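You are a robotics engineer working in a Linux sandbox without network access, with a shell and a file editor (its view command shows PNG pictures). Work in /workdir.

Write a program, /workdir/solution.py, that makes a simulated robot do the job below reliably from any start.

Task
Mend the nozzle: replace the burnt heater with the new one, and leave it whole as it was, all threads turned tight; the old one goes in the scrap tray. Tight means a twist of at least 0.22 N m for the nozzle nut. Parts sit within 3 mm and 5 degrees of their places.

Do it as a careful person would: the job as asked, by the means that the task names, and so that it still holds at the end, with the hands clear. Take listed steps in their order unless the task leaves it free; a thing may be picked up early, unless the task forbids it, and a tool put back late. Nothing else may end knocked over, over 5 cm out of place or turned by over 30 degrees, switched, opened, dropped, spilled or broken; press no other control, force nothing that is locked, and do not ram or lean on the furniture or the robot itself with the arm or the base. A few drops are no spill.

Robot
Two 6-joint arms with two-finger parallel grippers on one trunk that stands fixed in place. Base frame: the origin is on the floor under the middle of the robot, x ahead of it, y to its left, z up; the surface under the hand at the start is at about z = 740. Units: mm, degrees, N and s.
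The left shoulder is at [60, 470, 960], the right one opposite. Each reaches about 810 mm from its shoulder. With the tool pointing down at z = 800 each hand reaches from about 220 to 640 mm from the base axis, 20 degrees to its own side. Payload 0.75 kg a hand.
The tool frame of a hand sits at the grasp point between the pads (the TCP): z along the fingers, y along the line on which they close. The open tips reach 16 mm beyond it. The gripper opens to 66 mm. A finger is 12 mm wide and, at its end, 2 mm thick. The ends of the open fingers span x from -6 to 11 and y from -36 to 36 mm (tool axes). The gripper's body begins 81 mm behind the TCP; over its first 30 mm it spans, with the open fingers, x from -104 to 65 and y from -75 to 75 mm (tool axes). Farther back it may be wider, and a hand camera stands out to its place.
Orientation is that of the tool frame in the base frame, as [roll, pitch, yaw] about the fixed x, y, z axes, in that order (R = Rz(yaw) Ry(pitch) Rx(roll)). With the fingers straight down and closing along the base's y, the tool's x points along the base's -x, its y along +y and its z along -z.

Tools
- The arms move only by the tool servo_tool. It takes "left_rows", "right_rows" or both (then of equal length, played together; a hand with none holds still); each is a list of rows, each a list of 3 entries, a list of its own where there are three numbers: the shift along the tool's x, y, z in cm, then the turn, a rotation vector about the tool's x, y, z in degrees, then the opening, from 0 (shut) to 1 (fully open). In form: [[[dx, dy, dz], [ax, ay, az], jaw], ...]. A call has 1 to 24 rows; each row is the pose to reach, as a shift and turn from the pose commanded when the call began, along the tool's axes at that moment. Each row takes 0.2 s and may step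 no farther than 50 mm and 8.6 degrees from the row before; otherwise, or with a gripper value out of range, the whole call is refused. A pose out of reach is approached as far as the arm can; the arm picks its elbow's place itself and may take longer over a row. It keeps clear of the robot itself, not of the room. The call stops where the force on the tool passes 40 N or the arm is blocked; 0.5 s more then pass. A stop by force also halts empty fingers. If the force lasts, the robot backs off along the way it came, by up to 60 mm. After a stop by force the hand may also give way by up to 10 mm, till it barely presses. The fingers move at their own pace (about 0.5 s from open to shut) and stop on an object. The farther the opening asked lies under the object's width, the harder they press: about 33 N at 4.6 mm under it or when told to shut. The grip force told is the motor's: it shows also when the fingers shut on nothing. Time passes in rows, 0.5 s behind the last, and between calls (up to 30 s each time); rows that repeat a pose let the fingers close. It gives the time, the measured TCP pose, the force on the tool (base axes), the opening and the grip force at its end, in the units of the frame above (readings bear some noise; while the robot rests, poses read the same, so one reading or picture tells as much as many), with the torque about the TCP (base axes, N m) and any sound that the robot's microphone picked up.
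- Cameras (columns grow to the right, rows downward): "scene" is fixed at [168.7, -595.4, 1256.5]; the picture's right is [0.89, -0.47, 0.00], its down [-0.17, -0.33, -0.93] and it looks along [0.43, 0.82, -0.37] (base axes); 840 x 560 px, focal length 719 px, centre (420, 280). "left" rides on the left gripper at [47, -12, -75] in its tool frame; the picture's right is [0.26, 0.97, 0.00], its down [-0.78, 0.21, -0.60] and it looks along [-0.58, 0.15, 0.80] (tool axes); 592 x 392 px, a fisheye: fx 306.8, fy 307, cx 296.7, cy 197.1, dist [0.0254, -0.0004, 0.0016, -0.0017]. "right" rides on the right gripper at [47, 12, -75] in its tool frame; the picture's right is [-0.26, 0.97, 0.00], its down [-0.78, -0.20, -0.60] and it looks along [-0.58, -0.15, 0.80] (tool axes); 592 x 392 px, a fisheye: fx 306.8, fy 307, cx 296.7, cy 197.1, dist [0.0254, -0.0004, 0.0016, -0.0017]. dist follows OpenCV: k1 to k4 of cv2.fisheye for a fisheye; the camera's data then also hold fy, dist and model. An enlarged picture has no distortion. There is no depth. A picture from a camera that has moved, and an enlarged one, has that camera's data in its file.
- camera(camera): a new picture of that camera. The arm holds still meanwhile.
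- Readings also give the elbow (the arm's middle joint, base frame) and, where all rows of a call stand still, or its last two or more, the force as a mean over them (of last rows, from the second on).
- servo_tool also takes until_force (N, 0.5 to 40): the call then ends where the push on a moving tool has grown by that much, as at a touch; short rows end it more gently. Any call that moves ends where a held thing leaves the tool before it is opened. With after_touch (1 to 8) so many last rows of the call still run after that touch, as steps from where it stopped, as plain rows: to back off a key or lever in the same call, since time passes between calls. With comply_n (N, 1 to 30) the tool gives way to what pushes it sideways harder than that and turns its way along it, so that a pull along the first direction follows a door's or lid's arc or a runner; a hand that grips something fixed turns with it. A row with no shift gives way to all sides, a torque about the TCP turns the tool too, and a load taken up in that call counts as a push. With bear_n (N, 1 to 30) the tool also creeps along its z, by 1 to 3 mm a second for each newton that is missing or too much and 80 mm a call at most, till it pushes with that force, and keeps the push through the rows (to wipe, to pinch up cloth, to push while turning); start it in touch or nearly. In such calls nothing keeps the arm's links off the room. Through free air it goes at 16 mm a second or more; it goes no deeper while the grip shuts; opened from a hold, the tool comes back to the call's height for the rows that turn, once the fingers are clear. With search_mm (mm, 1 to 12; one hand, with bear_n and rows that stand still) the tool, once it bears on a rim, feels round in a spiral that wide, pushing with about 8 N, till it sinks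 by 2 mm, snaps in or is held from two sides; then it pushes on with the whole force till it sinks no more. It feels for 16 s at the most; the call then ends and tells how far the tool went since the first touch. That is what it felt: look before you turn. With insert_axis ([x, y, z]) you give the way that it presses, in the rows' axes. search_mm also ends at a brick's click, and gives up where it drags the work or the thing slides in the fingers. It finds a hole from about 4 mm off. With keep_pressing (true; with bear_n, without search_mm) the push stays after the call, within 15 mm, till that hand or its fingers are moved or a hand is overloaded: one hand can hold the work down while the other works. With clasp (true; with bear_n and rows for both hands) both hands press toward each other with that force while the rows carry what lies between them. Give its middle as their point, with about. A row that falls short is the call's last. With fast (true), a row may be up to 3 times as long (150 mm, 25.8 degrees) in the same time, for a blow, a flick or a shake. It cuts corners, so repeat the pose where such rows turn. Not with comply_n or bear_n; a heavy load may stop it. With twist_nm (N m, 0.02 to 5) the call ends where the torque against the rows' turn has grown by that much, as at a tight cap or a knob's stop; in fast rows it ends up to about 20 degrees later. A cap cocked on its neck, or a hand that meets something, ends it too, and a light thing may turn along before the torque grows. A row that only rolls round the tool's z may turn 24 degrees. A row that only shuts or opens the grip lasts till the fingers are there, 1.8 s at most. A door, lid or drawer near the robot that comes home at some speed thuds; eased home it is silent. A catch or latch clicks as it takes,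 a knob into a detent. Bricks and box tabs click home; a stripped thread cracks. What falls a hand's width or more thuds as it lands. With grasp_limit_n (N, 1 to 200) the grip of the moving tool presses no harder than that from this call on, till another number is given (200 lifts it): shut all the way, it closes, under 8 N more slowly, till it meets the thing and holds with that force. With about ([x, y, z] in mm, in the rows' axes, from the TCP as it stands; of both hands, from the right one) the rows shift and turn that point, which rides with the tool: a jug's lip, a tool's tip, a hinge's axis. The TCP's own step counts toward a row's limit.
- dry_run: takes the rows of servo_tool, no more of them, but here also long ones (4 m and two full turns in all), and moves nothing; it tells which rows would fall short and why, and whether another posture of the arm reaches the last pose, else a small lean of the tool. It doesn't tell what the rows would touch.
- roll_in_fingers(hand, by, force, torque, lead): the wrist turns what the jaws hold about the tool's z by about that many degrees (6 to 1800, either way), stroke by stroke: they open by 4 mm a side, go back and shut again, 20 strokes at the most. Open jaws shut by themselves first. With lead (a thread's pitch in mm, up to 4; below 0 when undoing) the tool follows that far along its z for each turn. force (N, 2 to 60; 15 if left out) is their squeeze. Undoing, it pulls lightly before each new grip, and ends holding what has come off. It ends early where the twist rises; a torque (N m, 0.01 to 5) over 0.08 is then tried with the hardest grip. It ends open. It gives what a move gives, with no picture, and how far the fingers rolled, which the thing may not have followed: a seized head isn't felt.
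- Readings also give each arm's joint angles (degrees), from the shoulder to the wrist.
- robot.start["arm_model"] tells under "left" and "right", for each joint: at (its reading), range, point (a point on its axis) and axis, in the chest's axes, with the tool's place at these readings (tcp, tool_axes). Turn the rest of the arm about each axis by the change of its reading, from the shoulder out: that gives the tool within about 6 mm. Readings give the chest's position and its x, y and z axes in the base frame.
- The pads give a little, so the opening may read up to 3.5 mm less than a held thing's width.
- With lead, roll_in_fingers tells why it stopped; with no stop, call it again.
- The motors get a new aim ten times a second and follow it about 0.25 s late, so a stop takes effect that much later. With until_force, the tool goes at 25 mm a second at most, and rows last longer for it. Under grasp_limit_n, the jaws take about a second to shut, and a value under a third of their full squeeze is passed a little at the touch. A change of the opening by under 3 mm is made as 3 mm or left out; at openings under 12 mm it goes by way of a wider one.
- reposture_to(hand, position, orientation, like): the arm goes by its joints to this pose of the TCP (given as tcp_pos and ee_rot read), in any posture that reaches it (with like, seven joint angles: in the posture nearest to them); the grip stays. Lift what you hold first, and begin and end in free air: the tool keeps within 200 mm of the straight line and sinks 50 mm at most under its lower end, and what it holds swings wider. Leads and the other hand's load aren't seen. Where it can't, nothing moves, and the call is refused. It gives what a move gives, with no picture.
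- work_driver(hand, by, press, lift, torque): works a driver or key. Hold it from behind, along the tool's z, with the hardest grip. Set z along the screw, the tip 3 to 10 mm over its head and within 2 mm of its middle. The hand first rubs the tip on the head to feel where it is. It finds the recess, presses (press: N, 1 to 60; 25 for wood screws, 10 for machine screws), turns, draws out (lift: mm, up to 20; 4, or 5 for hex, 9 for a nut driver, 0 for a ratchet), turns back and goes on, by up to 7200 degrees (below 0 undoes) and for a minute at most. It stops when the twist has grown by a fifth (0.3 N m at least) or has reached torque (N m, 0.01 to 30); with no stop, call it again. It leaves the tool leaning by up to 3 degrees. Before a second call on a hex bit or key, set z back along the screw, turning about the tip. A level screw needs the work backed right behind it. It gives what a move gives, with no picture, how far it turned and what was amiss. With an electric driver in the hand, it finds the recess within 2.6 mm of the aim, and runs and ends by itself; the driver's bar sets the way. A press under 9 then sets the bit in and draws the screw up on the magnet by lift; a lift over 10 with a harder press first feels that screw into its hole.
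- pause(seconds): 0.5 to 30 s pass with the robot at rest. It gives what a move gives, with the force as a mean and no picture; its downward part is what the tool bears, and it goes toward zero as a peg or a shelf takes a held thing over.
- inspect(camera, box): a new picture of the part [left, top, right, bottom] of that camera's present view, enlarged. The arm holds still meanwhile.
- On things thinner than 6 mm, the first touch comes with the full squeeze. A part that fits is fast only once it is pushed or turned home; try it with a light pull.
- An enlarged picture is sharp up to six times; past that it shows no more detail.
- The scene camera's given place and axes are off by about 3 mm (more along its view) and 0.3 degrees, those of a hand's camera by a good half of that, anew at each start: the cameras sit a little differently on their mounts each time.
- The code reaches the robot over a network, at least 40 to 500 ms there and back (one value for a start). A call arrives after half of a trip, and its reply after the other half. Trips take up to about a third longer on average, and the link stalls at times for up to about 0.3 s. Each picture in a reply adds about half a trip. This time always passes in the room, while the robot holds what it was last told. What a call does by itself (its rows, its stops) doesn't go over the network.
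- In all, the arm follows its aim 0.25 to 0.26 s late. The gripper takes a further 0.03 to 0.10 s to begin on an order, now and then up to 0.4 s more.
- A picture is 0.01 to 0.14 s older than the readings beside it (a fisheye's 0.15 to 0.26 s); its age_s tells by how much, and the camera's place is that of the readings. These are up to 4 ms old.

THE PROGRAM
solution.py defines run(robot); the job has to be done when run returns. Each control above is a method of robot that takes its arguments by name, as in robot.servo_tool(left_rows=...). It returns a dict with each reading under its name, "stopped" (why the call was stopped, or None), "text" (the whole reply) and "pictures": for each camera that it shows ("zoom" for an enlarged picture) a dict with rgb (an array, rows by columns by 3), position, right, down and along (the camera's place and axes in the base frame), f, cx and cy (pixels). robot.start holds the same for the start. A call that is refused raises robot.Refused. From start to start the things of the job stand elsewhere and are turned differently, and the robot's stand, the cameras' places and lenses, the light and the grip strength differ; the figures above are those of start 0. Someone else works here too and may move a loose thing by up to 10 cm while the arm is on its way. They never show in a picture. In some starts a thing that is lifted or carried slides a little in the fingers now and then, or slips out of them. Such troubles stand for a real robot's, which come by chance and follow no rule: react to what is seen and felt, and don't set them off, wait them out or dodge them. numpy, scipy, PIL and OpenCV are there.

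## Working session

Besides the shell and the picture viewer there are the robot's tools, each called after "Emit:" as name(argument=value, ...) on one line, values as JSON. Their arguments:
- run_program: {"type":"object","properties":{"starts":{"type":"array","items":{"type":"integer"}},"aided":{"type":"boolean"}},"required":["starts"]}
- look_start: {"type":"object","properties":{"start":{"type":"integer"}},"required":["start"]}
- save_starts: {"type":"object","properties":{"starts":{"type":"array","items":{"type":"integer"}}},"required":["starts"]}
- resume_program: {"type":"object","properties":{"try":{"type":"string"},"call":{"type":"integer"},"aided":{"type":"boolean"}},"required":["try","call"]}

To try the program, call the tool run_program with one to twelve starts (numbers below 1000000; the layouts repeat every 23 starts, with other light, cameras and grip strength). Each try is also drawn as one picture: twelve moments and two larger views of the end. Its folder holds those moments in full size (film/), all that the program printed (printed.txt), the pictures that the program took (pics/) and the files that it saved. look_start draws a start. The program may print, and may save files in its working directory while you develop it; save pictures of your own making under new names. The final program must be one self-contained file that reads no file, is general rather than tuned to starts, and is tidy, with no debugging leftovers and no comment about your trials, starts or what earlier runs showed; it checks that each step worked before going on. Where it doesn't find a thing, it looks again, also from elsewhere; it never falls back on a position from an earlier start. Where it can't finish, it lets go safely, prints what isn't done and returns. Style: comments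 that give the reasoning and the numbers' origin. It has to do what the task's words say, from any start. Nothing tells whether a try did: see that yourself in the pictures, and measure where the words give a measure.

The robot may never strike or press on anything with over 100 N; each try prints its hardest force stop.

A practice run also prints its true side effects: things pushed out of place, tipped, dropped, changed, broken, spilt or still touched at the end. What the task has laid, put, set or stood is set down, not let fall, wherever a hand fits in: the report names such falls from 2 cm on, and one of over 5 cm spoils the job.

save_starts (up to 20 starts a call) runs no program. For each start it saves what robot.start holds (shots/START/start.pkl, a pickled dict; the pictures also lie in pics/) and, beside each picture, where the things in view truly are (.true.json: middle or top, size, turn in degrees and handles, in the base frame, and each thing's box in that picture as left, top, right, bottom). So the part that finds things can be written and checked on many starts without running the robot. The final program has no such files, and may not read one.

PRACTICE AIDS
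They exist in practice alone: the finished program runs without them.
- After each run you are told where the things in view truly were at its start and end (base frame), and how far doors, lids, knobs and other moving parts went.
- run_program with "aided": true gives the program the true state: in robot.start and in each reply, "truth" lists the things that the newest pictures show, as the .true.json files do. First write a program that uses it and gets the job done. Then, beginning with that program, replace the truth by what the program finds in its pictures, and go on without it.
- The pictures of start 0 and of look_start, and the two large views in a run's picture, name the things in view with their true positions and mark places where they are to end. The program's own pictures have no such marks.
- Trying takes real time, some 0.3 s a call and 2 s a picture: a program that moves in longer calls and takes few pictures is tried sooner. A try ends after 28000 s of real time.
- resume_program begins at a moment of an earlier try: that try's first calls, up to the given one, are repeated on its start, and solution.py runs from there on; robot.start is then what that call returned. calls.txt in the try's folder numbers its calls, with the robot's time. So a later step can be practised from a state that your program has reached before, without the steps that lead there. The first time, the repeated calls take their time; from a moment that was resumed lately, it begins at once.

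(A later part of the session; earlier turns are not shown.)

```bash
cd /workdir; cat src/b_vision.py
```

```text
# ---------------------------------------------------------------- pictures

class Camera:
    """Place and lens of the camera that took a picture."""

    def __init__(self, picture):
        u, _, vt = np.linalg.svd(np.array([picture[k] for k in ("right", "down", "along")], float).T)
        self.pose = Pose(picture["position"], u @ vt)
        self.size = np.array(np.shape(picture["rgb"])[1::-1])
        self.focal = np.array([picture["f"], picture.get("fy", picture["f"])], float)
        self.centre = np.array([picture["cx"], picture["cy"]], float) - 0.5
        self.fisheye = picture.get("dist") if picture.get("model") == "fisheye" else None

    def moved(self, motion):
        other = copy.copy(self)
        other.pose = motion @ self.pose
        return other

    def project(self, points):
        local = (np.asarray(points, float) - self.pose.p) @ self.pose.R
        flat, depth = local[..., :2], local[..., 2:]
        if self.fisheye is None:
            return self.centre + self.focal * flat / np.maximum(depth, 1.0)
        off = np.maximum(np.linalg.norm(flat, axis=-1, keepdims=True), 1e-9)
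        theta = np.minimum(np.arctan2(off, depth), 1.5)
        bent = theta * (1 + sum(k * theta ** (2 * i + 2) for i, k in enumerate(self.fisheye)))
        return self.centre + self.focal * flat * bent / off

    def directions(self, points, tangents):
        """Unit vectors in the picture along edges that run through these points."""
        along = self.project(points + 0.1 * tangents) - self.project(points)
        return along / (np.linalg.norm(along, axis=-1, keepdims=True) + 1e-12)

    def scale(self, point):
        """Pixels for one millimetre at this point."""
        return self.focal[0] / np.linalg.norm(point - self.pose.p)

    def box(self, points, margin):
        """The part of the frame that holds these points and `margin` mm around them."""
        pixels, margin = self.project(points), margin * self.scale(points.mean(0))
        low = np.clip(pixels.min(0) - margin, 0, self.size - 40)
        high = np.clip(pixels.max(0) + margin, low + 40, self.size)
        return [int(v) for v in (*low, *high)]


class View(Camera):
    """A picture with its camera."""

    def __init__(self, picture):
        super().__init__(picture)
        self.rgb = np.ascontiguousarray(np.asarray(picture["rgb"])[..., :3])
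        # Logarithms make an edge equally strong in bright and dim light.
        self.log = cv2.GaussianBlur(np.log(self.rgb.astype(np.float32) + 20), (0, 0), 0.8)
        self.blind = np.zeros(self.rgb.shape[:2], np.uint8)
        self.cache = {}

    def masked(self, hulls):
        """The same view, blind wherever one of these convex clouds of points stands."""
        other = copy.copy(self)
        other.blind = self.blind.copy()
        for points in hulls:
            points = points[(points - self.pose.p) @ self.pose.axis > 5]
            if len(points) > 2:
                pixels = np.clip(self.project(points), -20000, 20000).astype(np.int32)
                cv2.fillConvexPoly(other.blind, cv2.convexHull(pixels), 1)
        return other

    def pick(self, image, pixels, shrink=1):
        """Values of an image at pixels; the image may be smaller than the picture."""
        at = ((pixels + 0.5) / shrink).astype(int)
        return image[np.clip(at[..., 1], 0, image.shape[0] - 1), np.clip(at[..., 0], 0, image.shape[1] - 1)]

    def frames(self, pixels):
        return ((pixels > 2) & (pixels < self.size - 3)).all(-1)

    def shows(self, pixels):
        return self.frames(pixels) & (self.pick(self.blind, pixels) == 0)

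    def edge_maps(self, shrink):
        """Edge strength (0 to 1) for eight edge directions, in a shrunk copy of the picture."""
        if shrink not in self.cache:
            small = cv2.resize(self.log, None, fx=1 / shrink, fy=1 / shrink, interpolation=cv2.INTER_AREA)
            gx, gy = cv2.Sobel(small, cv2.CV_32F, 1, 0) / 8, cv2.Sobel(small, cv2.CV_32F, 0, 1) / 8
            maps = []
            for a in np.arange(8) * np.pi / 8:
                across = np.linalg.norm(gy * np.cos(a) - gx * np.sin(a), axis=2)
                along = np.linalg.norm(gx * np.cos(a) + gy * np.sin(a), axis=2)
                edge = np.maximum(across - along - 0.005, 0)
                maps.append(cv2.GaussianBlur(edge / (edge + 0.04), (0, 0), 0.6))
            self.cache[shrink] = np.array(maps)
        return self.cache[shrink]

    def table_colour(self):
        """The grey-blue in which this picture shows the work top in front of the robot."""
        pixels = self.project(np.array([450, 0, TABLE]) + grid(240, 2, X, 3 * Y))
        colours = self.pick(self.rgb, pixels[self.shows(pixels)]).astype(float)
        colours = colours[(colours.min(1) > 55) & (colours[:, 0] < 1.12 * colours[:, 2])]
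        return np.median(colours, axis=0) if len(colours) > 50 else np.array([115, 127, 135])

    def colour_map(self, colour):
        """Where the picture has the named colour.  Dividing by the table's colour takes out light and cast."""
        if colour not in self.cache:
            smooth = cv2.GaussianBlur(self.rgb.astype(np.float32), (0, 0), 1.0)
            r, g, b = ((smooth + 4) / (self.table_colour() + 4)).transpose(2, 0, 1)
            light = (r + g + b) / 3
            tests = {"red": (r > 2.6 * g) & (r > 2.6 * b),
                     "brass": (r > 1.35 * b) & (g > 1.15 * b) & (g > 0.6 * r) & (b < 1.1),
                     "dark": (light < 0.6) & (r < 2.6 * g),
                     "steel": (light > 0.3) & (r < 1.4 * b),
                     "table": (light > 0.55) & (light < 1.35) & (r < 1.2 * b) & (r > 0.8 * b)}
            self.cache[colour] = tests[colour].astype(np.float32)
        return self.cache[colour]

    def cluttered(self, pixels):
        """Which pixels show an edge or another colour than the table's."""
        return (self.pick(self.edge_maps(2).max(0), pixels, 2) > 0.35) | (self.pick(self.colour_map("table"), pixels) == 0)

    def is_bare(self, spot, radius):
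        offsets = grid(radius, 3)
        pixels = self.project(spot + offsets[np.linalg.norm(offsets, axis=1) < radius])
        return self.shows(pixels).all() and not self.cluttered(pixels).any()

    def table_round(self, body):
        """The share of a body's surroundings that has the table's colour."""
        ring = self.masked(body.hulls(20)).blind > self.masked(body.hulls(6)).blind
        return self.colour_map("table")[ring].sum() / max(ring.sum(), 1)

    def patches(self, shape):
        """Up to ten places on the table that stand out from their surroundings by a shape's size and colour."""
        step = 4
        places = MIDDLE + shape.height / 2 * Z + grid(700, step)
        pixels, side = self.project(places), round(np.sqrt(len(places)))
        hits = self.shows(pixels) * self.cluttered(pixels) * self.pick(self.colour_map(shape.solids[0].colour), pixels)
        middle, round_about = (cv2.GaussianBlur(hits.reshape(side, side), (0, 0), k * shape.radius / step) for k in (1, 4))
        reachable = (places[:, 0] > 170) & (places[:, 0] < 760)
        sharp = np.linalg.norm(places - self.pose.p, axis=1) < 2.2 * self.focal[0]  # a pixel spans under 2.2 mm
        score, found = (middle - round_about).ravel() * reachable * sharp, []
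        while len(found) < 10 and score.max() > 0.12:
            found.append(places[score.argmax()])
            score[np.linalg.norm(places - found[-1], axis=1) < 3.5 * shape.radius] = 0
        return found

    def profiles(self, pixels, across, reach):
        """Edge strength on a line across each outline point, from -reach to reach pixels."""
        along = np.c_[-across[:, 1], across[:, 0]]
        strips = (pixels[:, None, None] + np.arange(-reach - 1, reach + 2)[:, None, None] * across[:, None, None]
                  + np.array([-2, 0, 2])[:, None] * along[:, None, None])
        flat = strips.reshape(len(pixels), -1, 2).astype(np.float32)
        values = cv2.remap(self.log, flat[..., 0], flat[..., 1], cv2.INTER_LINEAR,
                           borderMode=cv2.BORDER_REPLICATE).reshape(strips.shape[:3] + (3,)).mean(2)
        return np.linalg.norm(values[:, 2:] - values[:, :-2], axis=2) / 2


def rate_colour(view, body, offsets):
    """For each offset of a body, how far its surface has the right colours (1: fully)."""
    rating = np.ones(len(offsets))
    for colour, patch in body.shape.swatches(body.pose.inverse()(view.pose.p)):
        pixels = view.project(body.pose(patch) + offsets[:, None])
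        seen = view.shows(pixels)
        hits = (view.pick(view.colour_map(colour), pixels) * seen).sum(1)
        # Glare and shade spoil some points, so six in ten earn full marks.
        rating *= 0.25 + 0.75 * np.minimum((hits + 0.5) / (0.6 * seen.sum(1) + 0.6), 1)
    return rating


def rate_edges(view, body, offsets, spacing):
    """For each offset of a body, how far edges lie within about `spacing` mm of its outline."""
    points, tangents, weights = body.shape.outline(body.pose.inverse()(view.pose.p), max(2.5, body.shape.radius / 12))
    points, weights = body.pose(points), np.sqrt(weights)
    along = view.directions(points, tangents @ body.pose.R.T)
    direction = np.round(np.arctan2(along[:, 1], along[:, 0]) / np.pi * 8).astype(int) % 8
    shrink = int(np.clip(round(0.55 * spacing * view.scale(body.middle)), 1, 12))
    pixels = view.project(points + offsets[:, None])
    seen, strength = view.shows(pixels) * weights, np.zeros(pixels.shape[:2])
    for k, edges in enumerate(view.edge_maps(shrink)):
        strength[:, direction == k] = view.pick(edges, pixels[:, direction == k], shrink)
    # A body of which less than half shows can't earn full marks.
    return (strength * seen).sum(1) / np.maximum(seen.sum(1), 0.5 * weights.sum())


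def grid(reach, spacing, first=X, second=Y):
    """Offsets on a square grid in the plane of two directions."""
    steps = spacing * np.arange(-np.ceil(reach / spacing), np.ceil(reach / spacing) + 1)
    return (steps[:, None, None] * first + steps[:, None] * second).reshape(-1, 3)


def shortlist(view, bodies, offsets, spacing, keep):
    """Try each body at all offsets; the best placings of the best few, and as many runners-up.

    At this coarse scale a shadow's edge or a streak of light can outdo the true outline.
    """
    winners, runners_up = [], []
    for body in bodies:
        colour = rate_colour(view, body, offsets)
        if colour.max() > 0.3:
            likely = colour >= min(0.6, colour.max())
            rating = colour[likely] * rate_edges(view, body, offsets[likely], spacing)
            best = np.argsort(-rating)[:150]
            places = offsets[likely][best]
            beaten = np.tril(np.linalg.norm(places[:, None] - places, axis=2) < 1.5 * spacing, -1).any(1)
            peaks = [(rating[best[k]], body.shifted(places[k])) for k in np.flatnonzero(~beaten)[:4]]
            winners += peaks[:1]
            runners_up += peaks[1:]
    return [body for found in (winners, runners_up) for _, body in sorted(found, key=lambda peak: -peak[0])[:keep]]


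def sweep(view, bodies, reach, spacing, keep=4):
    """Slide bodies up to `reach` mm over the table; the best placings.

    The area is cut into tiles so small that one outline serves for a whole tile.
    """
    middle = bodies[0].middle
    tile = min(max(0.12 * np.linalg.norm(middle - view.pose.p), 8 * spacing), 2 * reach)
    tiles = [step for step in grid(reach - tile / 2, tile)
             if view.frames(view.project(middle + step + grid(tile / 2, tile / 4))).any()]
    return shortlist(view, [body.shifted(step) for step in tiles for body in bodies],
                     grid(tile / 2, spacing), spacing, keep)


def slopes(view, points, across, pivot):
    """Pixels by which points move across their edges for a shift (mm) and a turn (radians) about the pivot."""
    pixels = view.project(points)
    shift = np.stack([((view.project(points + 0.01 * e) - pixels) * across).sum(1) / 0.01 for e in (X, Y, Z)], 1)
    return np.c_[shift, np.cross(points - pivot, shift)]


def nudged(body, step):
    return body.turned(Rotation.from_rotvec(step[3:]).as_matrix()).shifted(step[:3])


def holding(body, stiffness):
    """What holds a pose in a fit.  No edge tells a round part's spin, so that is locked."""
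    spin = np.r_[0, 0, 0, body.pose.axis] * body.shape.round
    return np.diag(stiffness) + 1e8 * np.outer(spin, spin)


def visible_outline(view, body):
    """The outline that shows: its points, their unit normals in the picture, weights, and shares of the whole.

    Rims that are seen edge on crowd together in the picture; their shares are less by as much.
    """
    pose, scale = body.pose, view.scale(body.middle)
    points, tangents, weights = body.shape.outline(pose.inverse()(view.pose.p), max(0.8, 3 / scale))
    pixels = view.project(pose(points))
    seen = view.shows(pixels) & (weights > 0)
    shares = weights / KDTree(pixels).query_ball_point(pixels, max(1.5 * scale, 4), return_length=True)
    along = view.directions(pose(points[seen]), tangents[seen] @ pose.R.T)
    return points[seen], np.c_[along[:, 1], -along[:, 0]], weights[seen], shares[seen] / shares.sum()


def refine(view, start, slack, stiffness, needed):
    """Fit a body that is within `slack` mm of its place to the picture's edges.

    stiffness holds the pose where the edges don't settle it.  Returns the fitted body and its
    support: the share of its outline that lies on edges, less for wrong colours, and less if not
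    the needed share of it is in view, since a bit of outline would fit any edge.
    """
    body, scale = start, view.scale(start.middle)
    for blur in np.geomspace(max(slack * scale, 2.0), max(0.22 * scale, 1.0), 5 if slack > 1 else 3):
        points, across, weights, shares = visible_outline(view, body)
        if len(points) < 15:
            return start, 0.0
        pixels, reach = view.project(body.pose(points)), int(3 * blur) + 2
        profile = view.profiles(pixels, across, reach)
        a, b, c = profile[:, :-2], profile[:, 1:-1], profile[:, 2:]
        peak = (b > a) & (b >= c) & (b > 0.012)
        where = np.arange(1 - reach, reach) + np.where(peak, (a - c) / np.minimum(a - 2 * b + c, -1e-9) / 2, 0)
        strength = np.where(peak, b / (b + 0.04), 0)
        for _ in range(6):
            world = body.pose(points)
            gaps = where - ((view.project(world) - pixels) * across).sum(1)[:, None]
            pull = strength * np.exp(-0.5 * (gaps / blur) ** 2)
            gap, match = gaps[np.arange(len(gaps)), pull.argmax(1)], pull.max(1)
            slope, weight = slopes(view, world, across, body.middle), match * weights / blur ** 2
            drift = np.r_[body.middle - start.middle, np.radians(rotvec(body.pose.R @ start.pose.R.T))]
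            normal = slope.T @ (slope * weight[:, None]) + holding(body, stiffness)
            body = nudged(body, np.linalg.solve(normal, slope.T @ (weight * gap) - stiffness * drift))
    support = np.average(match, weights=shares) * min(1.0, shares.sum() / needed) ** 2
    return body, support * rate_colour(view, body, np.zeros((1, 3)))[0]


def rate_rims(view, body):
    """Support for a part's openings and groove alone, by which its two ends differ."""
    solids = [Solid(body.shape.radius, solid.low, solid.high, 0.0) for solid in body.shape.solids]
    rims = Body(Shape("rims", solids, body.shape.rims), body.pose)
    return refine(view, rims, 0.6, np.repeat([30, 1e5], 3), 0.01)[1]


def hops(view, body, stiffness):
    """Poses some way off in the least certain directions, each with the millimetres by which its outline has moved."""
    points, across, weights, _ = visible_outline(view, body)
    lever = np.repeat([1, body.shape.height / 2], 3)  # makes turns comparable with shifts
    slope = slopes(view, body.pose(points), across, body.middle) / max(0.45 * view.scale(body.middle), 1.5)
    normal = slope.T @ (slope * weights[:, None]) / weights.sum() + holding(body, stiffness)
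    values, vectors = np.linalg.eigh(normal / np.outer(lever, lever))
    steps = (vectors / np.sqrt(values)).T[:6 - body.shape.round] / lever
    return [(nudged(body, size * step), 0.45 * abs(size)) for step in steps for size in (0.6, -0.6, 2, -2, 5, -5)]


def best_fit(view, guesses, slack, leeway, needed=0.3):
    """Refine several guesses; the winner and its support.

    leeway is (mm, degrees) that the pose may be off, each one number or three for the room's axes.
    Windings, grooves and chamfers give edges side by side, so the winner hops to get off a wrong one.
    """
    stiffness = 1 / np.r_[np.broadcast_to(leeway[0], 3), np.radians(np.broadcast_to(leeway[1], 3))] ** 2
    best, support, starts = None, 0.0, [(guess, slack) for guess in guesses]
    for _ in range(5):
        body, rating = max((refine(view, *start, stiffness, needed) for start in starts),
                           key=lambda fit: fit[1], default=(None, 0.0))
        if rating < support + 0.01:
            break
        best, support = body, rating
        if support < 0.2:  # nothing like it
            break
        starts = [(hop, max(0.6, 0.66 * moved)) for hop, moved in hops(view, best, stiffness)]
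    return best, support
```

```bash
cd /workdir; cat src/c_arm.py
```

```text
# ---------------------------------------------------------------- arm

UPPER, FORE, HAND = 305.8, 300.0, 200.0  # link lengths from the arm model; HAND is wrist to TCP
REACH = 588.0  # shoulder to wrist; the robot stops following a little beyond this
# Joint ranges (waist, shoulder, elbow, forearm roll, wrist pitch, wrist roll) with some margin;
# the wrist pitch also keeps clear of the stretched wrist and of the hand meeting the forearm.
RANGE = np.array([[-120, -45, 20, -100, 15, -165], [120, 79, 150, 100, 106, 165]])
# Command minus reading for a joint that is falling (first row) or rising: friction and weight.
# The shoulder's 2.1 degrees between the two are 20 mm at the hand.
LAG = np.array([[-0.1, -2.25, -0.55, -0.16, -0.4, -0.1], [0.14, -0.17, 0.2, 0.12, 0.05, 0.2]])
STILL = np.array([0.02, 0.07, 0.04, 0.05, 0.05, 0.2])  # joint steps too small to be worth making
DOWN = np.diag([-1.0, 1.0, -1.0])  # fingers down, camera on the -x side
FULL_OPENING = 66.0


def hand_turn(heading, tilt):
    """Fingers down, then leaning by `tilt` toward the compass heading; the camera is behind them."""
    return turn(Z, heading) @ DOWN @ turn(Y, -tilt)


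def finger_hulls(opening):
    """Both fingers in the tool frame, as wedges traced from the hand camera's pictures."""
    sections = ((17, -3, 9, 4), (-45, -12, 28, 26), (-62, -14, 34, 32))  # z, x from, x to, thickness
    return [np.array([(x, side * (opening / 2 + y), z) for z, low, high, thick in sections
                      for x in (low, high) for y in (0, thick)], float) for side in (1, -1)]


# The gripper's body as the description gives it, the camera, and the way up to the wrist.
HAND_HULL = np.array([(x, y, z) for x in np.linspace(-104, 65, 8) for y in np.linspace(-75, 75, 7) for z in (-81, -111)]
                     + [(47 + x, y, -70) for x in (-20, 20) for y in (-32, 0, 32)]
                     + [(x, y, z) for x in (-55, 0, 55) for y in (-45, 0, 45) for z in (-140, -170, -200, -230)], float)


def eased(count):
    """Shares of a way for `count` rows, starting and ending gently."""
    return (1 - np.cos(np.pi * np.arange(1, count + 1) / count)) / 2


def row_count(a, b, pace):
    """Rows for an eased move whose fastest row goes `pace` mm or a sixth as many degrees."""
    return max(1, int(np.ceil(1.57 * max(np.linalg.norm(b.p - a.p), 6 * np.linalg.norm(rotvec(b.R @ a.R.T))) / pace)))


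class Arm:
    """One arm with its gripper and camera.

    reading is the pose that the motors report, pose the true one as last calibrated, and
    command the pose last asked for, from which the robot counts the rows of a call.  The robot
    doesn't tell its command, so that is only an estimate while the arm is not in_step.
    """

    def __init__(self, robot, side):
        self.robot, self.side = robot, side
        self.shoulder = np.add(robot.start["chest position"], robot.start["arm_model"][side]["point"][1])
        self.error = Pose(np.zeros(3))  # true against read pose, in axes that turn with the waist
        self.calibrated = False
        self.jaw, self.held = 1.0, None
        self.barred = []  # poses on the way to which the arm was stopped
        self.note(robot.start)
        self.command, self.in_step = self.neutral(), False
        self.lens = Camera(robot.start["pictures"][side]).moved(self.reading.inverse())

    def note(self, reply):
        rotation = Rotation.from_euler("xyz", reply[self.side + "_ee_rot"], degrees=True)
        self.reading = Pose(reply[self.side + "_tcp_pos"], rotation.as_matrix())
        self.opening = reply[self.side + "_opening"]
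        self.twist = self.reading.axis @ reply[self.side + "_torque"]
        self.posture = list(reply[self.side + "_joint angles"])

    # Geometry

    def joints(self, pose):
        wrist = pose.p - HAND * pose.axis - self.shoulder
        bend = np.arccos(np.clip((wrist @ wrist - UPPER ** 2 - FORE ** 2) / (2 * UPPER * FORE), -1, 1))
        lean = (np.arctan2(np.hypot(wrist[0], wrist[1]), wrist[2])
                - np.arctan2(FORE * np.sin(bend), UPPER + FORE * np.cos(bend)))
        m = (turn(Z, bearing(wrist)) @ turn(Y, np.degrees(lean + bend))).T @ pose.R
        return np.r_[bearing(wrist), np.degrees([lean, bend, np.arctan2(m[1, 2], m[0, 2]), np.arccos(m[2, 2]),
                                                 np.arctan2(m[2, 1], -m[2, 0])])]

    def pose_at(self, joints):
        pose = Pose(self.shoulder)
        for angle, axis, length in zip(joints, (Z, Y, Y, Z, Y, Z), (0, UPPER, FORE, 0, HAND, 0)):
            pose = pose @ Pose(np.zeros(3), turn(axis, angle)) @ Pose(length * Z)
        return pose

    def heading(self, point):
        return bearing(point - self.shoulder)

    def as_true(self, pose):
        waist = turn(Z, self.heading(pose.p))
        return Pose(pose.p + waist @ self.error.p, waist @ self.error.R @ waist.T @ pose.R)

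    def as_read(self, pose):
        waist = turn(Z, self.heading(pose.p - turn(Z, self.heading(pose.p)) @ self.error.p))
        return Pose(pose.p - waist @ self.error.p, waist @ self.error.R.T @ waist.T @ pose.R)

    @property
    def pose(self):
        return self.as_true(self.reading)

    def correct(self, motion):
        """Take it that the hand truly is where this motion brings its supposed pose."""
        true, waist = motion @ self.pose, turn(Z, self.heading(self.reading.p))
        self.error = Pose(waist.T @ (true.p - self.reading.p), waist.T @ true.R @ self.reading.R.T @ waist)
        self.calibrated = True

    def stretch(self, pose):
        return np.linalg.norm(pose.p - HAND * pose.axis - self.shoulder)

    def reaches(self, pose, spare):
        """Whether the arm gets to a pose with so many millimetres, and a fifth as many degrees, to spare."""
        read = self.as_read(pose)
        joints = self.joints(read)
        return min(REACH - self.stretch(read), *5 * (joints - RANGE[0]), *5 * (RANGE[1] - joints)) > spare

    def shuns(self, pose):
        return any(np.linalg.norm(pose.p - other.p) < 90 and np.linalg.norm(rotvec(pose.R @ other.R.T)) < 8
                   for other in self.barred)

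    def aim(self, pose):
        """Joint angles for a true pose, short of their stops; beyond its reach the hand leans outward."""
        read = self.as_read(pose)
        across = turn(Z, self.heading(read.p)) @ -Y
        for _ in range(200):
            if self.stretch(read) < REACH:
                return np.clip(self.joints(read), RANGE[0] - 8, RANGE[1] + 8)
            read = read.turned(turn(across, 0.2), read.p)
        raise Trouble("a pose is out of reach")

    def fingers(self):
        return [self.pose(hull) for hull in finger_hulls(self.opening)]

    def load(self):
        """The held part where it is in the room."""
        return Body(self.held.shape, self.pose @ self.held.pose)

    def holds(self):
        """Whether the opening fits the held part.  The pads give, so it reads about 1 mm under the width."""
        return self.held is not None and abs(self.opening - (2 * self.held.shape.radius - 1)) < 2.5

    # Motion

    def call(self, rows, end, **options):
        """Play rows that end at the command `end`; returns why they were stopped, if they were."""
        try:
            reply = self.robot.servo_tool(**{self.side + "_rows": rows}, **options)
        except self.robot.Refused as refusal:
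            raise Trouble(f"the {self.side} arm refused a move: {refusal}") from refusal
        self.note(reply)
        self.command = end
        stopped = reply["stopped"] or next((line for line in reply["text"].splitlines() if "out of reach" in line), None)
        if stopped:  # the robot has put its command back to about where the hand got
            self.command, self.in_step = self.neutral(), False
        return stopped

    def get_in_step(self):
        """Ask outright for the pose that the hand is at, so that the robot's command is known again."""
        pose = self.neutral()
        angles = Rotation.from_matrix(pose.R).as_euler("xyz", degrees=True)
        with contextlib.suppress(self.robot.Refused):  # too near to things; the estimate must do till later
            reply = self.robot.reposture_to(hand=self.side, position=pose.p.tolist(), orientation=angles.tolist(),
                                            like=self.posture)
            self.note(reply)
            self.command, self.in_step = pose, not reply["stopped"]

    def send(self, commands):
        steps = [self.command]
        for pose in commands:  # no row may go over 50 mm or 8.6 degrees
            last, count = steps[-1], row_count(steps[-1], pose, 75)
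            steps += [last.towards(pose, (k + 1) / count) for k in range(count)]
        for first in range(1, len(steps), 24):
            part = steps[first:first + 24]
            shifts = [self.command.inverse() @ pose for pose in part]
            stopped = self.call([[(s.p / 10).tolist(), rotvec(s.R).tolist(), self.jaw] for s in shifts], part[-1])
            if stopped:
                if "held thing" not in stopped:
                    self.barred.append(self.as_true(commands[-1]))
                raise Trouble(f"the {self.side} arm did not get there ({stopped})")

    def lags(self, joints):
        """The farther out the wrist is, the more the shoulder has to lift and the more the arm sags."""
        out = np.sin(np.radians([joints[1], joints[1] + joints[2]])) @ [UPPER, FORE]
        lag = LAG + np.interp(out, [460, 530], [0, 1]) * np.array([0, -0.5, 0.42, 0, -0.3, 0])
        lag[0, 1] += np.interp(out, [300, 400, 520], [0.5, 0, -0.55])
        return lag

    def neutral(self):
        """The command in the middle of the friction, at which the hand stays and pushes on nothing."""
        at = self.joints(self.reading)
        return self.pose_at(at + self.lags(at).mean(0))

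    def follow(self, aims):
        """Run through joint angles, each joint led by the lag that belongs to its direction."""
        at = self.joints(self.reading)
        lag, commands = self.joints(self.command) - at, []
        for aim in aims:
            moving = np.abs(aim - at) > STILL
            lag = np.where(moving, np.where(aim > at, *self.lags(aim)[::-1]), lag)
            if not commands:  # take up the friction first, so that all joints start together
                commands.append(at + lag)
            at = np.where(moving, aim, at)
            commands.append(at + lag)
        self.send([self.pose_at(joints) for joints in commands + commands[-1:]])

    def line(self, start, goal, pace):
        return [self.aim(start.towards(goal, share)) for share in eased(row_count(start, goal, pace))]

    def move(self, *goals, pace=18.0):
        """Go through true poses in straight lines."""
        self.follow([aim for a, b in zip((self.pose, *goals), goals) for aim in self.line(a, b, pace)])

    def settle(self, goal, within):
        """Come down on a pose till the hand is within so many millimetres of it sideways.

        Most of a miss is chance, so the hand mainly tries again; only what the tries have
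        in common is offset, soonest in height.  The waist alone can be nudged reliably.
        """
        waist, misses, trim = turn(Z, self.heading(goal.p)), [], np.zeros(3)
        for _ in range(7):
            miss = waist.T @ (goal.p - self.pose.p)
            if abs(miss[2]) < 2 and np.hypot(miss[0], miss[1]) < within:
                return
            if abs(miss[2]) < 2 and abs(miss[0]) < 0.8 * within:
                self.move(self.pose.shifted(miss[1] * waist @ Y))
                continue
            aim = goal.shifted(waist @ trim)
            self.move(*([aim] if miss[2] < -8 else [aim.shifted(10 * Z), aim]), pace=8)
            misses.append(waist.T @ (aim.p - self.pose.p))
            trim = np.sum(misses, axis=0) / (len(misses) + np.array([2, 2, 0.5]))

    def press(self, goal, depth):
        """Lower the hand to `depth` mm under a pose; how far above that pose it was held up.

        The soft arm pushes with about 0.8 N for each millimetre that it falls short.
        """
        self.move(goal.shifted(-depth * Z), pace=6)
        return self.pose.p[2] - goal.p[2]

    def relax(self):
        self.send([self.neutral()])

    def set_jaw(self, opening, **options):
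        self.jaw = min(1.0, opening / FULL_OPENING)
        self.call([[[0, 0, 0], [0, 0, 0], self.jaw]] * 2, self.command, **options)

    def roll(self, degrees, advance=0.0, pace=23.5, **options):
        """Turn the wrist alone, clockwise as seen from behind, and advance along the fingers.

        Returns why it was stopped, if it was.
        """
        count = int(np.ceil(abs(degrees) / pace))
        for first in range(0, count, 24):
            shares = np.arange(1, min(24, count - first) + 1) / count
            rows = [[[0, 0, advance / 10 * share], [0, 0, degrees * share], self.jaw] for share in shares]
            end = self.command @ Pose(advance * shares[-1] * Z, turn(Z, degrees * shares[-1]))
            stopped = self.call(rows, end, **options)
            if stopped:  # at a twist, the robot puts back only the roll of its command
                self.command = self.pose_at([*self.joints(end)[:5], self.joints(self.reading)[5]])
                return stopped
        return None

    # Pictures

    def view(self, points=None, margin=0.0):
        """A picture by the hand's camera, enlarged to these points if any, with the fingers masked."""
        if points is None:
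            picture = self.robot.camera(camera=self.side)["pictures"][self.side]
        else:
            box = self.lens.moved(self.pose).box(points, margin)
            picture = self.robot.inspect(camera=self.side, box=box)["pictures"]["zoom"]
        view = View(picture)
        self.reading = view.pose @ self.lens.pose.inverse()  # the joints may have crept since the last reply
        return view.moved(self.pose @ self.reading.inverse()).masked(self.fingers())
```

```bash
cd /workdir; cat src/d_job.py
```

```text
# ---------------------------------------------------------------- the bench

LIKELY, SURE = 0.3, 0.48  # support for a closer look, and to trust a fit; right fits get 0.55 to 0.85
WHOLE = 0.6  # share of a loose part's outline that has to be in view
RESTING = ((20, 20, 0.3), (0.05, 0.05, 10))  # leeway of a thing that rests on the table
SEAT = {OLD_HEATER: RING_TOP, NEW_HEATER: RING_TOP, COVER: RING_TOP, NUT: NUT_FREE}
POST_TILT = 15  # lean of the hand at the post: enough for reach, little enough to see the base
DECK = Body(Shape("deck", [Solid((200, 600), 0, 98)]), Pose([-17, 0, TABLE]))  # the robot's own, in front of its trunk


def standing(shape, point):
    return Body(shape, Pose([point[0], point[1], TABLE]))


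def lying(shape, point, direction):
    """A part on its side, its top toward a compass direction."""
    body = standing(shape, point).turned(turn(Z, direction) @ turn(Y, 90))
    return body.shifted((shape.radius - shape.height / 2) * Z)


def postures(shape, point):
    """The outlines that a thing at rest on the table can have."""
    if shape.round:
        return [standing(shape, point)] + [lying(shape, point, a) for a in range(0, 180, 15)]
    return [standing(shape, point).turned(turn(Z, a)) for a in range(0, 180, 15)]


def is_upright(body):
    return body.pose.axis[2] > 0.95


def spread(a, b):
    """Distance of two points seen from above."""
    return np.linalg.norm((a - b)[:2])


class Bench:
    """What is known of the things on the table, and the ways to look at them and move among them."""

    def __init__(self, robot):
        self.robot = robot
        self.arms = [Arm(robot, "left"), Arm(robot, "right")]
        self.arm = None  # the one at work; the other rests
        self.scene_lens, self.scene_error = Camera(robot.start["pictures"]["scene"]), Pose(np.zeros(3))
        self.base = None  # pose of the nozzle's plate
        self.stack = {COVER: RING_TOP, OLD_HEATER: RING_TOP, NUT: NUT_SEAT}
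        self.loose = {}
        self.last_place = {}  # where a hand last had or saw a thing
        self.looks = 0  # from above, counted to vary them

    @property
    def nozzle(self):
        hidden = HEATERS if COVER in self.stack else ()
        return Body(nozzle_shape({s: z for s, z in self.stack.items() if s not in hidden}), self.base)

    def on_post(self, shape, height):
        return Body(shape, Pose(self.base(height * Z)))

    def bodies(self, but=()):
        known = [DECK, *self.loose.values()] + ([self.nozzle] if self.base else [])
        return [body for body in known if body.shape not in but]

    def nearest_arm(self, point):
        return min(self.arms, key=lambda arm: spread(arm.shoulder, point))

    # Moving

    def clearance(self, tool):
        """How near the hand at this pose, with its load, comes to the table and the known things."""
        hulls = [HAND_HULL, *finger_hulls(FULL_OPENING)] + ([self.arm.held.points()] if self.arm.held else [])
        points = tool(np.concatenate(hulls))
        return min([points[:, 2].min() - TABLE] + [body.distance(points).min() for body in self.bodies()])

    def travel(self, goal):
        """Go up, across by the joints and down, as high as the things on the way ask for.

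        Longer ways are high enough for a load to clear unknown things as tall as the parts.
        """
        if not self.arm.in_step:
            self.arm.get_in_step()
        arm, start = self.arm, self.arm.pose
        if row_count(start, goal, 30) < 3:
            return arm.move(goal)
        lowest = TABLE + (140 if spread(start.p, goal.p) > 150 else 0)
        for height in np.clip(max(start.p[2], goal.p[2]), lowest, TABLE + 250) + np.arange(0, 260, 20):
            up, over = (pose.shifted(max(0, height - pose.p[2]) * Z) for pose in (start, goal))
            first, last = arm.aim(up), arm.aim(over)
            count = max(row_count(up, over, 30), int(np.abs(last - first).max() / 4))
            across = [first + share * (last - first) for share in eased(count)]
            if all(self.clearance(arm.as_true(arm.pose_at(joints))) > 22 for joints in across):
                return arm.follow(arm.line(start, up, 30) + across + arm.line(over, goal, 30))
        raise Trouble("there is no free way for the hand")

    def rest(self):
        """Draw the hand back and up, clear of the work, the other arm and the scene camera's view."""
        heading = -62 * np.sign(self.arm.shoulder[1])
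        self.travel(Pose(self.arm.shoulder + turn(Z, heading) @ [300, 0, 120], hand_turn(heading, 0)))

    def use(self, arm):
        if arm is not self.arm:
            self.rest()
            self.arm, arm.in_step = arm, False  # a stop of one arm resets the command of both
        if self.base and not arm.calibrated:
            self.view_nozzle()

    def stand_off(self, point, short, height, tilt):
        """Bring the hand to a look-out short of a point.  The farther it must stay, the more it leans."""
        heading, away = self.arm.heading(point), spread(point, self.arm.shoulder)
        radius = np.clip(away - short, 260, 500)
        tilt = np.clip(tilt + np.degrees(np.arctan2(away - short - radius, height + 150)), -10, 25)
        place = self.arm.shoulder + turn(Z, heading) @ X * radius
        self.travel(Pose([*place[:2], TABLE + height], hand_turn(heading, tilt)))

    # Looking

    def scene(self, points=None, margin=0.0):
        """A picture by the scene camera, enlarged to these points if any."""
        if points is None:
            picture = self.robot.camera(camera="scene")["pictures"]["scene"]
        else:
            box = self.scene_lens.moved(self.scene_error).box(points, margin)
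            picture = self.robot.inspect(camera="scene", box=box)["pictures"]["zoom"]
        return View(picture).moved(self.scene_error)

    def look_down(self, place, aside):
        """Bring a hand's camera over a place, each time to another side of it.

        So what misled or hid behind a finger once doesn't again.
        """
        self.looks += 1
        if spread(place, self.arm.shoulder) > 680:
            self.use(self.nearest_arm(place))
        self.stand_off(place + aside * turn(Z, 137 * self.looks) @ X, 60, 300, -10)

    def outlooks(self, around=None):
        """Bring one camera after another to bear on the table; yields the way to take its pictures."""
        near = [] if around is None else [around] * 3
        for place in near + [None] + [MIDDLE + [x, y, 0] for y in (120, -120, 400, -400) for x in (-130, 130)]:
            with another_try():
                if place is None:
                    self.rest()
                else:
                    self.look_down(place, 70)
                yield self.scene if place is None else self.arm.view

    def sight(self, look, body, slack, leeway, variants=()):
        """Fit a body that is within `slack` mm of its supposed place, in an enlarged picture."""
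        view = look(body.points(), slack + 6)
        away = np.linalg.norm(body.middle - view.pose.p)
        nearer = [other for other in self.loose.values()
                  if other.shape not in (body.shape, TRAY) and np.linalg.norm(other.middle - view.pose.p) < away]
        if self.arm.held:
            nearer.append(self.arm.load())
        view = view.masked([hull for other in nearer for hull in other.hulls(1.5)])
        spacing = np.clip(slack / 6, 1.5, 4)
        guesses = [body] + sweep(view, [body, *variants], slack, spacing, 3 + len(variants) // 4)
        return view, *best_fit(view, guesses, spacing, leeway, WHOLE if body.shape.round else 0.3)

    def examine(self, look, body, slack):
        """Fit a loose thing; a cover or nut also the other way round, which its openings and groove tell."""
        turned = [body.turned(turn(Z, a)) for a in (-8, 8)]
        if body.shape is TRAY:  # held to the table: its inner edges would pass for the outer ones from farther off
            return self.sight(look, body, slack, RESTING, turned)[1:]
        leeway, variants = ((20, 20, 3), (2, 2, 10)), [body.shifted(z * Z) for z in (-8, 8)]
        view, seen, support = self.sight(look, body, slack, leeway, variants + ([] if is_upright(body) else turned))
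        if seen and body.shape in (COVER, NUT):
            other, rating = best_fit(view, [seen.flipped()], 1.5, leeway, WHOLE)
            if other and rating + rate_rims(view, other) > support + rate_rims(view, seen):
                seen, support = other, rating
        return seen, support

    def find_nozzle(self):
        """The round stem is found first, whatever the plate's turn; then the plate."""
        whole = nozzle_shape({COVER: RING_TOP, NUT: NUT_SEAT})
        for look in self.outlooks():
            view = look()
            stems = sweep(view, [standing(Shape("stem", whole.solids[2:]), MIDDLE)], 450, 5)
            guesses = [best for stem in stems for best in shortlist(
                view, [Body(whole, stem.pose).turned(turn(Z, a)) for a in range(-90, 90, 10)], grid(8, 4), 4, 1)]
            seen, support = best_fit(view, guesses, 3, RESTING if look == self.scene else (20, 6))
            if support > SURE:
                return Pose([*seen.pose.p[:2], TABLE], turn(Z, bearing(seen.pose.R @ X)))
        raise Trouble("the nozzle was not found")

    def holds_up(self, seen, support):
        """Whether a fit is good and could be true: not inside another thing, and on the table or the nozzle's plate."""
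        if not seen or not seen.shape.round:
            return support > LIKELY
        return (support > SURE and -14 < seen.points()[:, 2].min() - TABLE < 24
                and all(other.distance(seen.middle[None])[0] > 10 for other in self.bodies([seen.shape, TRAY])))

    def search(self, look, shape):
        """Fits of a loose thing, the best first; each patch of its size and colour is enlarged.

        A lying part shows little more than two straight edges, as print does too, so it needs table round it.
        """
        known = [hull for body in self.bodies([shape, TRAY, DECK.shape])
                 for hull in body.hulls(1.5)[body.shape.name == "nozzle":]]  # a part may rest on the plate
        view, finds = look().masked(known), []
        for place in view.patches(shape):
            if not view.masked([hull for seen, _ in finds for hull in seen.hulls(4)]).shows(view.project(place)):
                continue
            first, *others = postures(shape, place)
            slack = max(0.1 * np.linalg.norm(place - view.pose.p), 0.6 * shape.radius)
            _, rough, support = self.sight(lambda *box: look(*box).masked(known), first, slack, RESTING, others)
            if support > LIKELY and (is_upright(rough) or view.table_round(rough) > 0.45):
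                seen, support = self.examine(look, rough, 8)
                if self.holds_up(seen, support):
                    finds.append((seen, support))
        return [seen for seen, _ in sorted(finds, key=lambda find: -find[1])]

    def find(self, look, shape):
        """Enter a loose thing if a camera shows it; one that lies has to bear a second look from above."""
        for seen in self.search(look, shape):
            if not is_upright(seen):
                self.look_down(seen.middle, 25)
                seen, support = self.examine(self.arm.view, seen, 30)
                if not self.holds_up(seen, support):
                    continue
            self.loose[shape] = seen
            return True
        return False

    def find_on_post(self, shape, low, high):
        """Enter a part in the stack if it shows on the post with its foot between these heights."""
        part = self.on_post(shape, low)
        view = self.arm.view(np.r_[part.points(), self.on_post(shape, high).points()], 6)
        guesses = shortlist(view, [part.shifted(z * Z) for z in np.arange(0, high - low + 1, 1.5)], grid(1.5, 1.5), 1.5, 4)
        seen, support = best_fit(view, guesses, 1.5, ((0.3, 0.3, 10), 0.3))
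        self.stack.pop(shape, None)
        self.last_place[shape] = part.middle
        if support > SURE - 0.06:  # the post fills the opening, so fewer edges match
            self.stack[shape] = seen.pose.p[2] - TABLE
        note("on post", shape.name, self.stack.get(shape))
        return shape in self.stack

    def locate(self, shape):
        """Where a thing is; a missing one is searched for."""
        if shape not in self.stack and shape not in self.loose:
            last = self.last_place.get(shape)
            if last is not None and spread(last, self.base.p) < 60:
                self.view_nozzle()
                self.find_on_post(shape, SEAT[shape] - 6, COLLAR_TOP + 2)
            if shape not in self.stack and not any(self.find(look, shape) for look in self.outlooks(last)):
                raise Missing(f"the {shape.name} was not found")
        return self.on_post(shape, self.stack[shape]) if shape in self.stack else self.loose[shape]

    def view_nozzle(self):
        self.stand_off(self.base.p, 75, 215, POST_TILT)
        self.calibrate()

    def calibrate(self, close=False):
        """Look at the nozzle and put any difference down to the arm's readings.

        close: the hand has moved little since the last look, so only its position is corrected.
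        """
        arm, nozzle = self.arm, self.nozzle
        tries = [(4, (3, 0.05))] * close + [(6, (5, 0.5)), (16, (20, 2))] * arm.calibrated + [(55, (20, 8))]
        for slack, leeway in tries:
            variants = [nozzle.shifted(z * Z).turned(turn(Z, a)) for z in (-14, 0, 14) for a in (-4, 0, 4) if slack > 20]
            _, seen, support = self.sight(arm.view, nozzle, slack, leeway, variants)
            if support > LIKELY and slack > 20:  # a first rough fit is followed by a sharper picture
                _, seen, support = self.sight(arm.view, seen, 6, leeway)
            if support > SURE:
                return arm.correct(nozzle.pose @ seen.pose.inverse())
        raise Trouble("the hand's camera does not show the nozzle as it should be")

    def measure_load(self):
        """See how the part sits in the fingers: it may have slid along the pads or swung between them."""
        arm = self.arm
        load, tool = arm.load(), arm.pose
        if not arm.holds():
            raise Trouble(f"the fingers are {arm.opening:.0f} mm apart and don't hold the {load.shape.name}")
        for reach, swings in ((15, range(-12, 13, 3)), (30, range(-45, 46, 3))):
            view = arm.view(load.points(), reach - 4)
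            swung = [Body(load.shape, load.pose.turned(turn(tool.R @ Y, a), tool.p)) for a in swings]
            slides = grid(reach, reach / 12, tool.R @ X, tool.axis)
            # The camera's mount is up to 2 mm off, so even a centred part can show to one side.
            guesses = [guess for y in (-1.6, 0, 1.6) for guess in shortlist(view, swung, slides + y * tool.R @ Y, reach / 12, 2)]
            seen, support = best_fit(view, [load] + guesses, 1.2, (5, 5))
            if support > SURE:
                arm.held = Body(load.shape, arm.pose.inverse() @ seen.pose)
                return
        raise Trouble(f"the {load.shape.name} does not show in the fingers as it should")

    def spots(self, shape, middle):
        """Bare places on the table round a point, the handiest first.  The fingers hide some, so it may take several looks."""
        def cost(place):  # near its shoulder an arm works with a stretched wrist and lands less surely
            return spread(place, middle) + 2 * max(0, 400 - spread(place, self.nearest_arm(place).shoulder))

        places = middle + grid(200, 25)
        room = np.min([body.distance(places + 5 * Z) for body in self.bodies([shape])], axis=0)
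        unseen, bare = sorted(places[room > 70], key=cost), []
        for _ in range(4):
            if unseen and len(bare) < 15:
                self.stand_off(unseen[0], 60, 300, -10)
                view = self.arm.view().masked(self.arm.load().hulls(3) if self.arm.held else [])
                bare += [place for place in unseen if view.is_bare(place, 42)]
                unseen = [place for place in unseen[1:] if not view.shows(view.project(place + grid(30, 30))).all()]
        return sorted({tuple(place): place for place in bare}.values(), key=cost)
```

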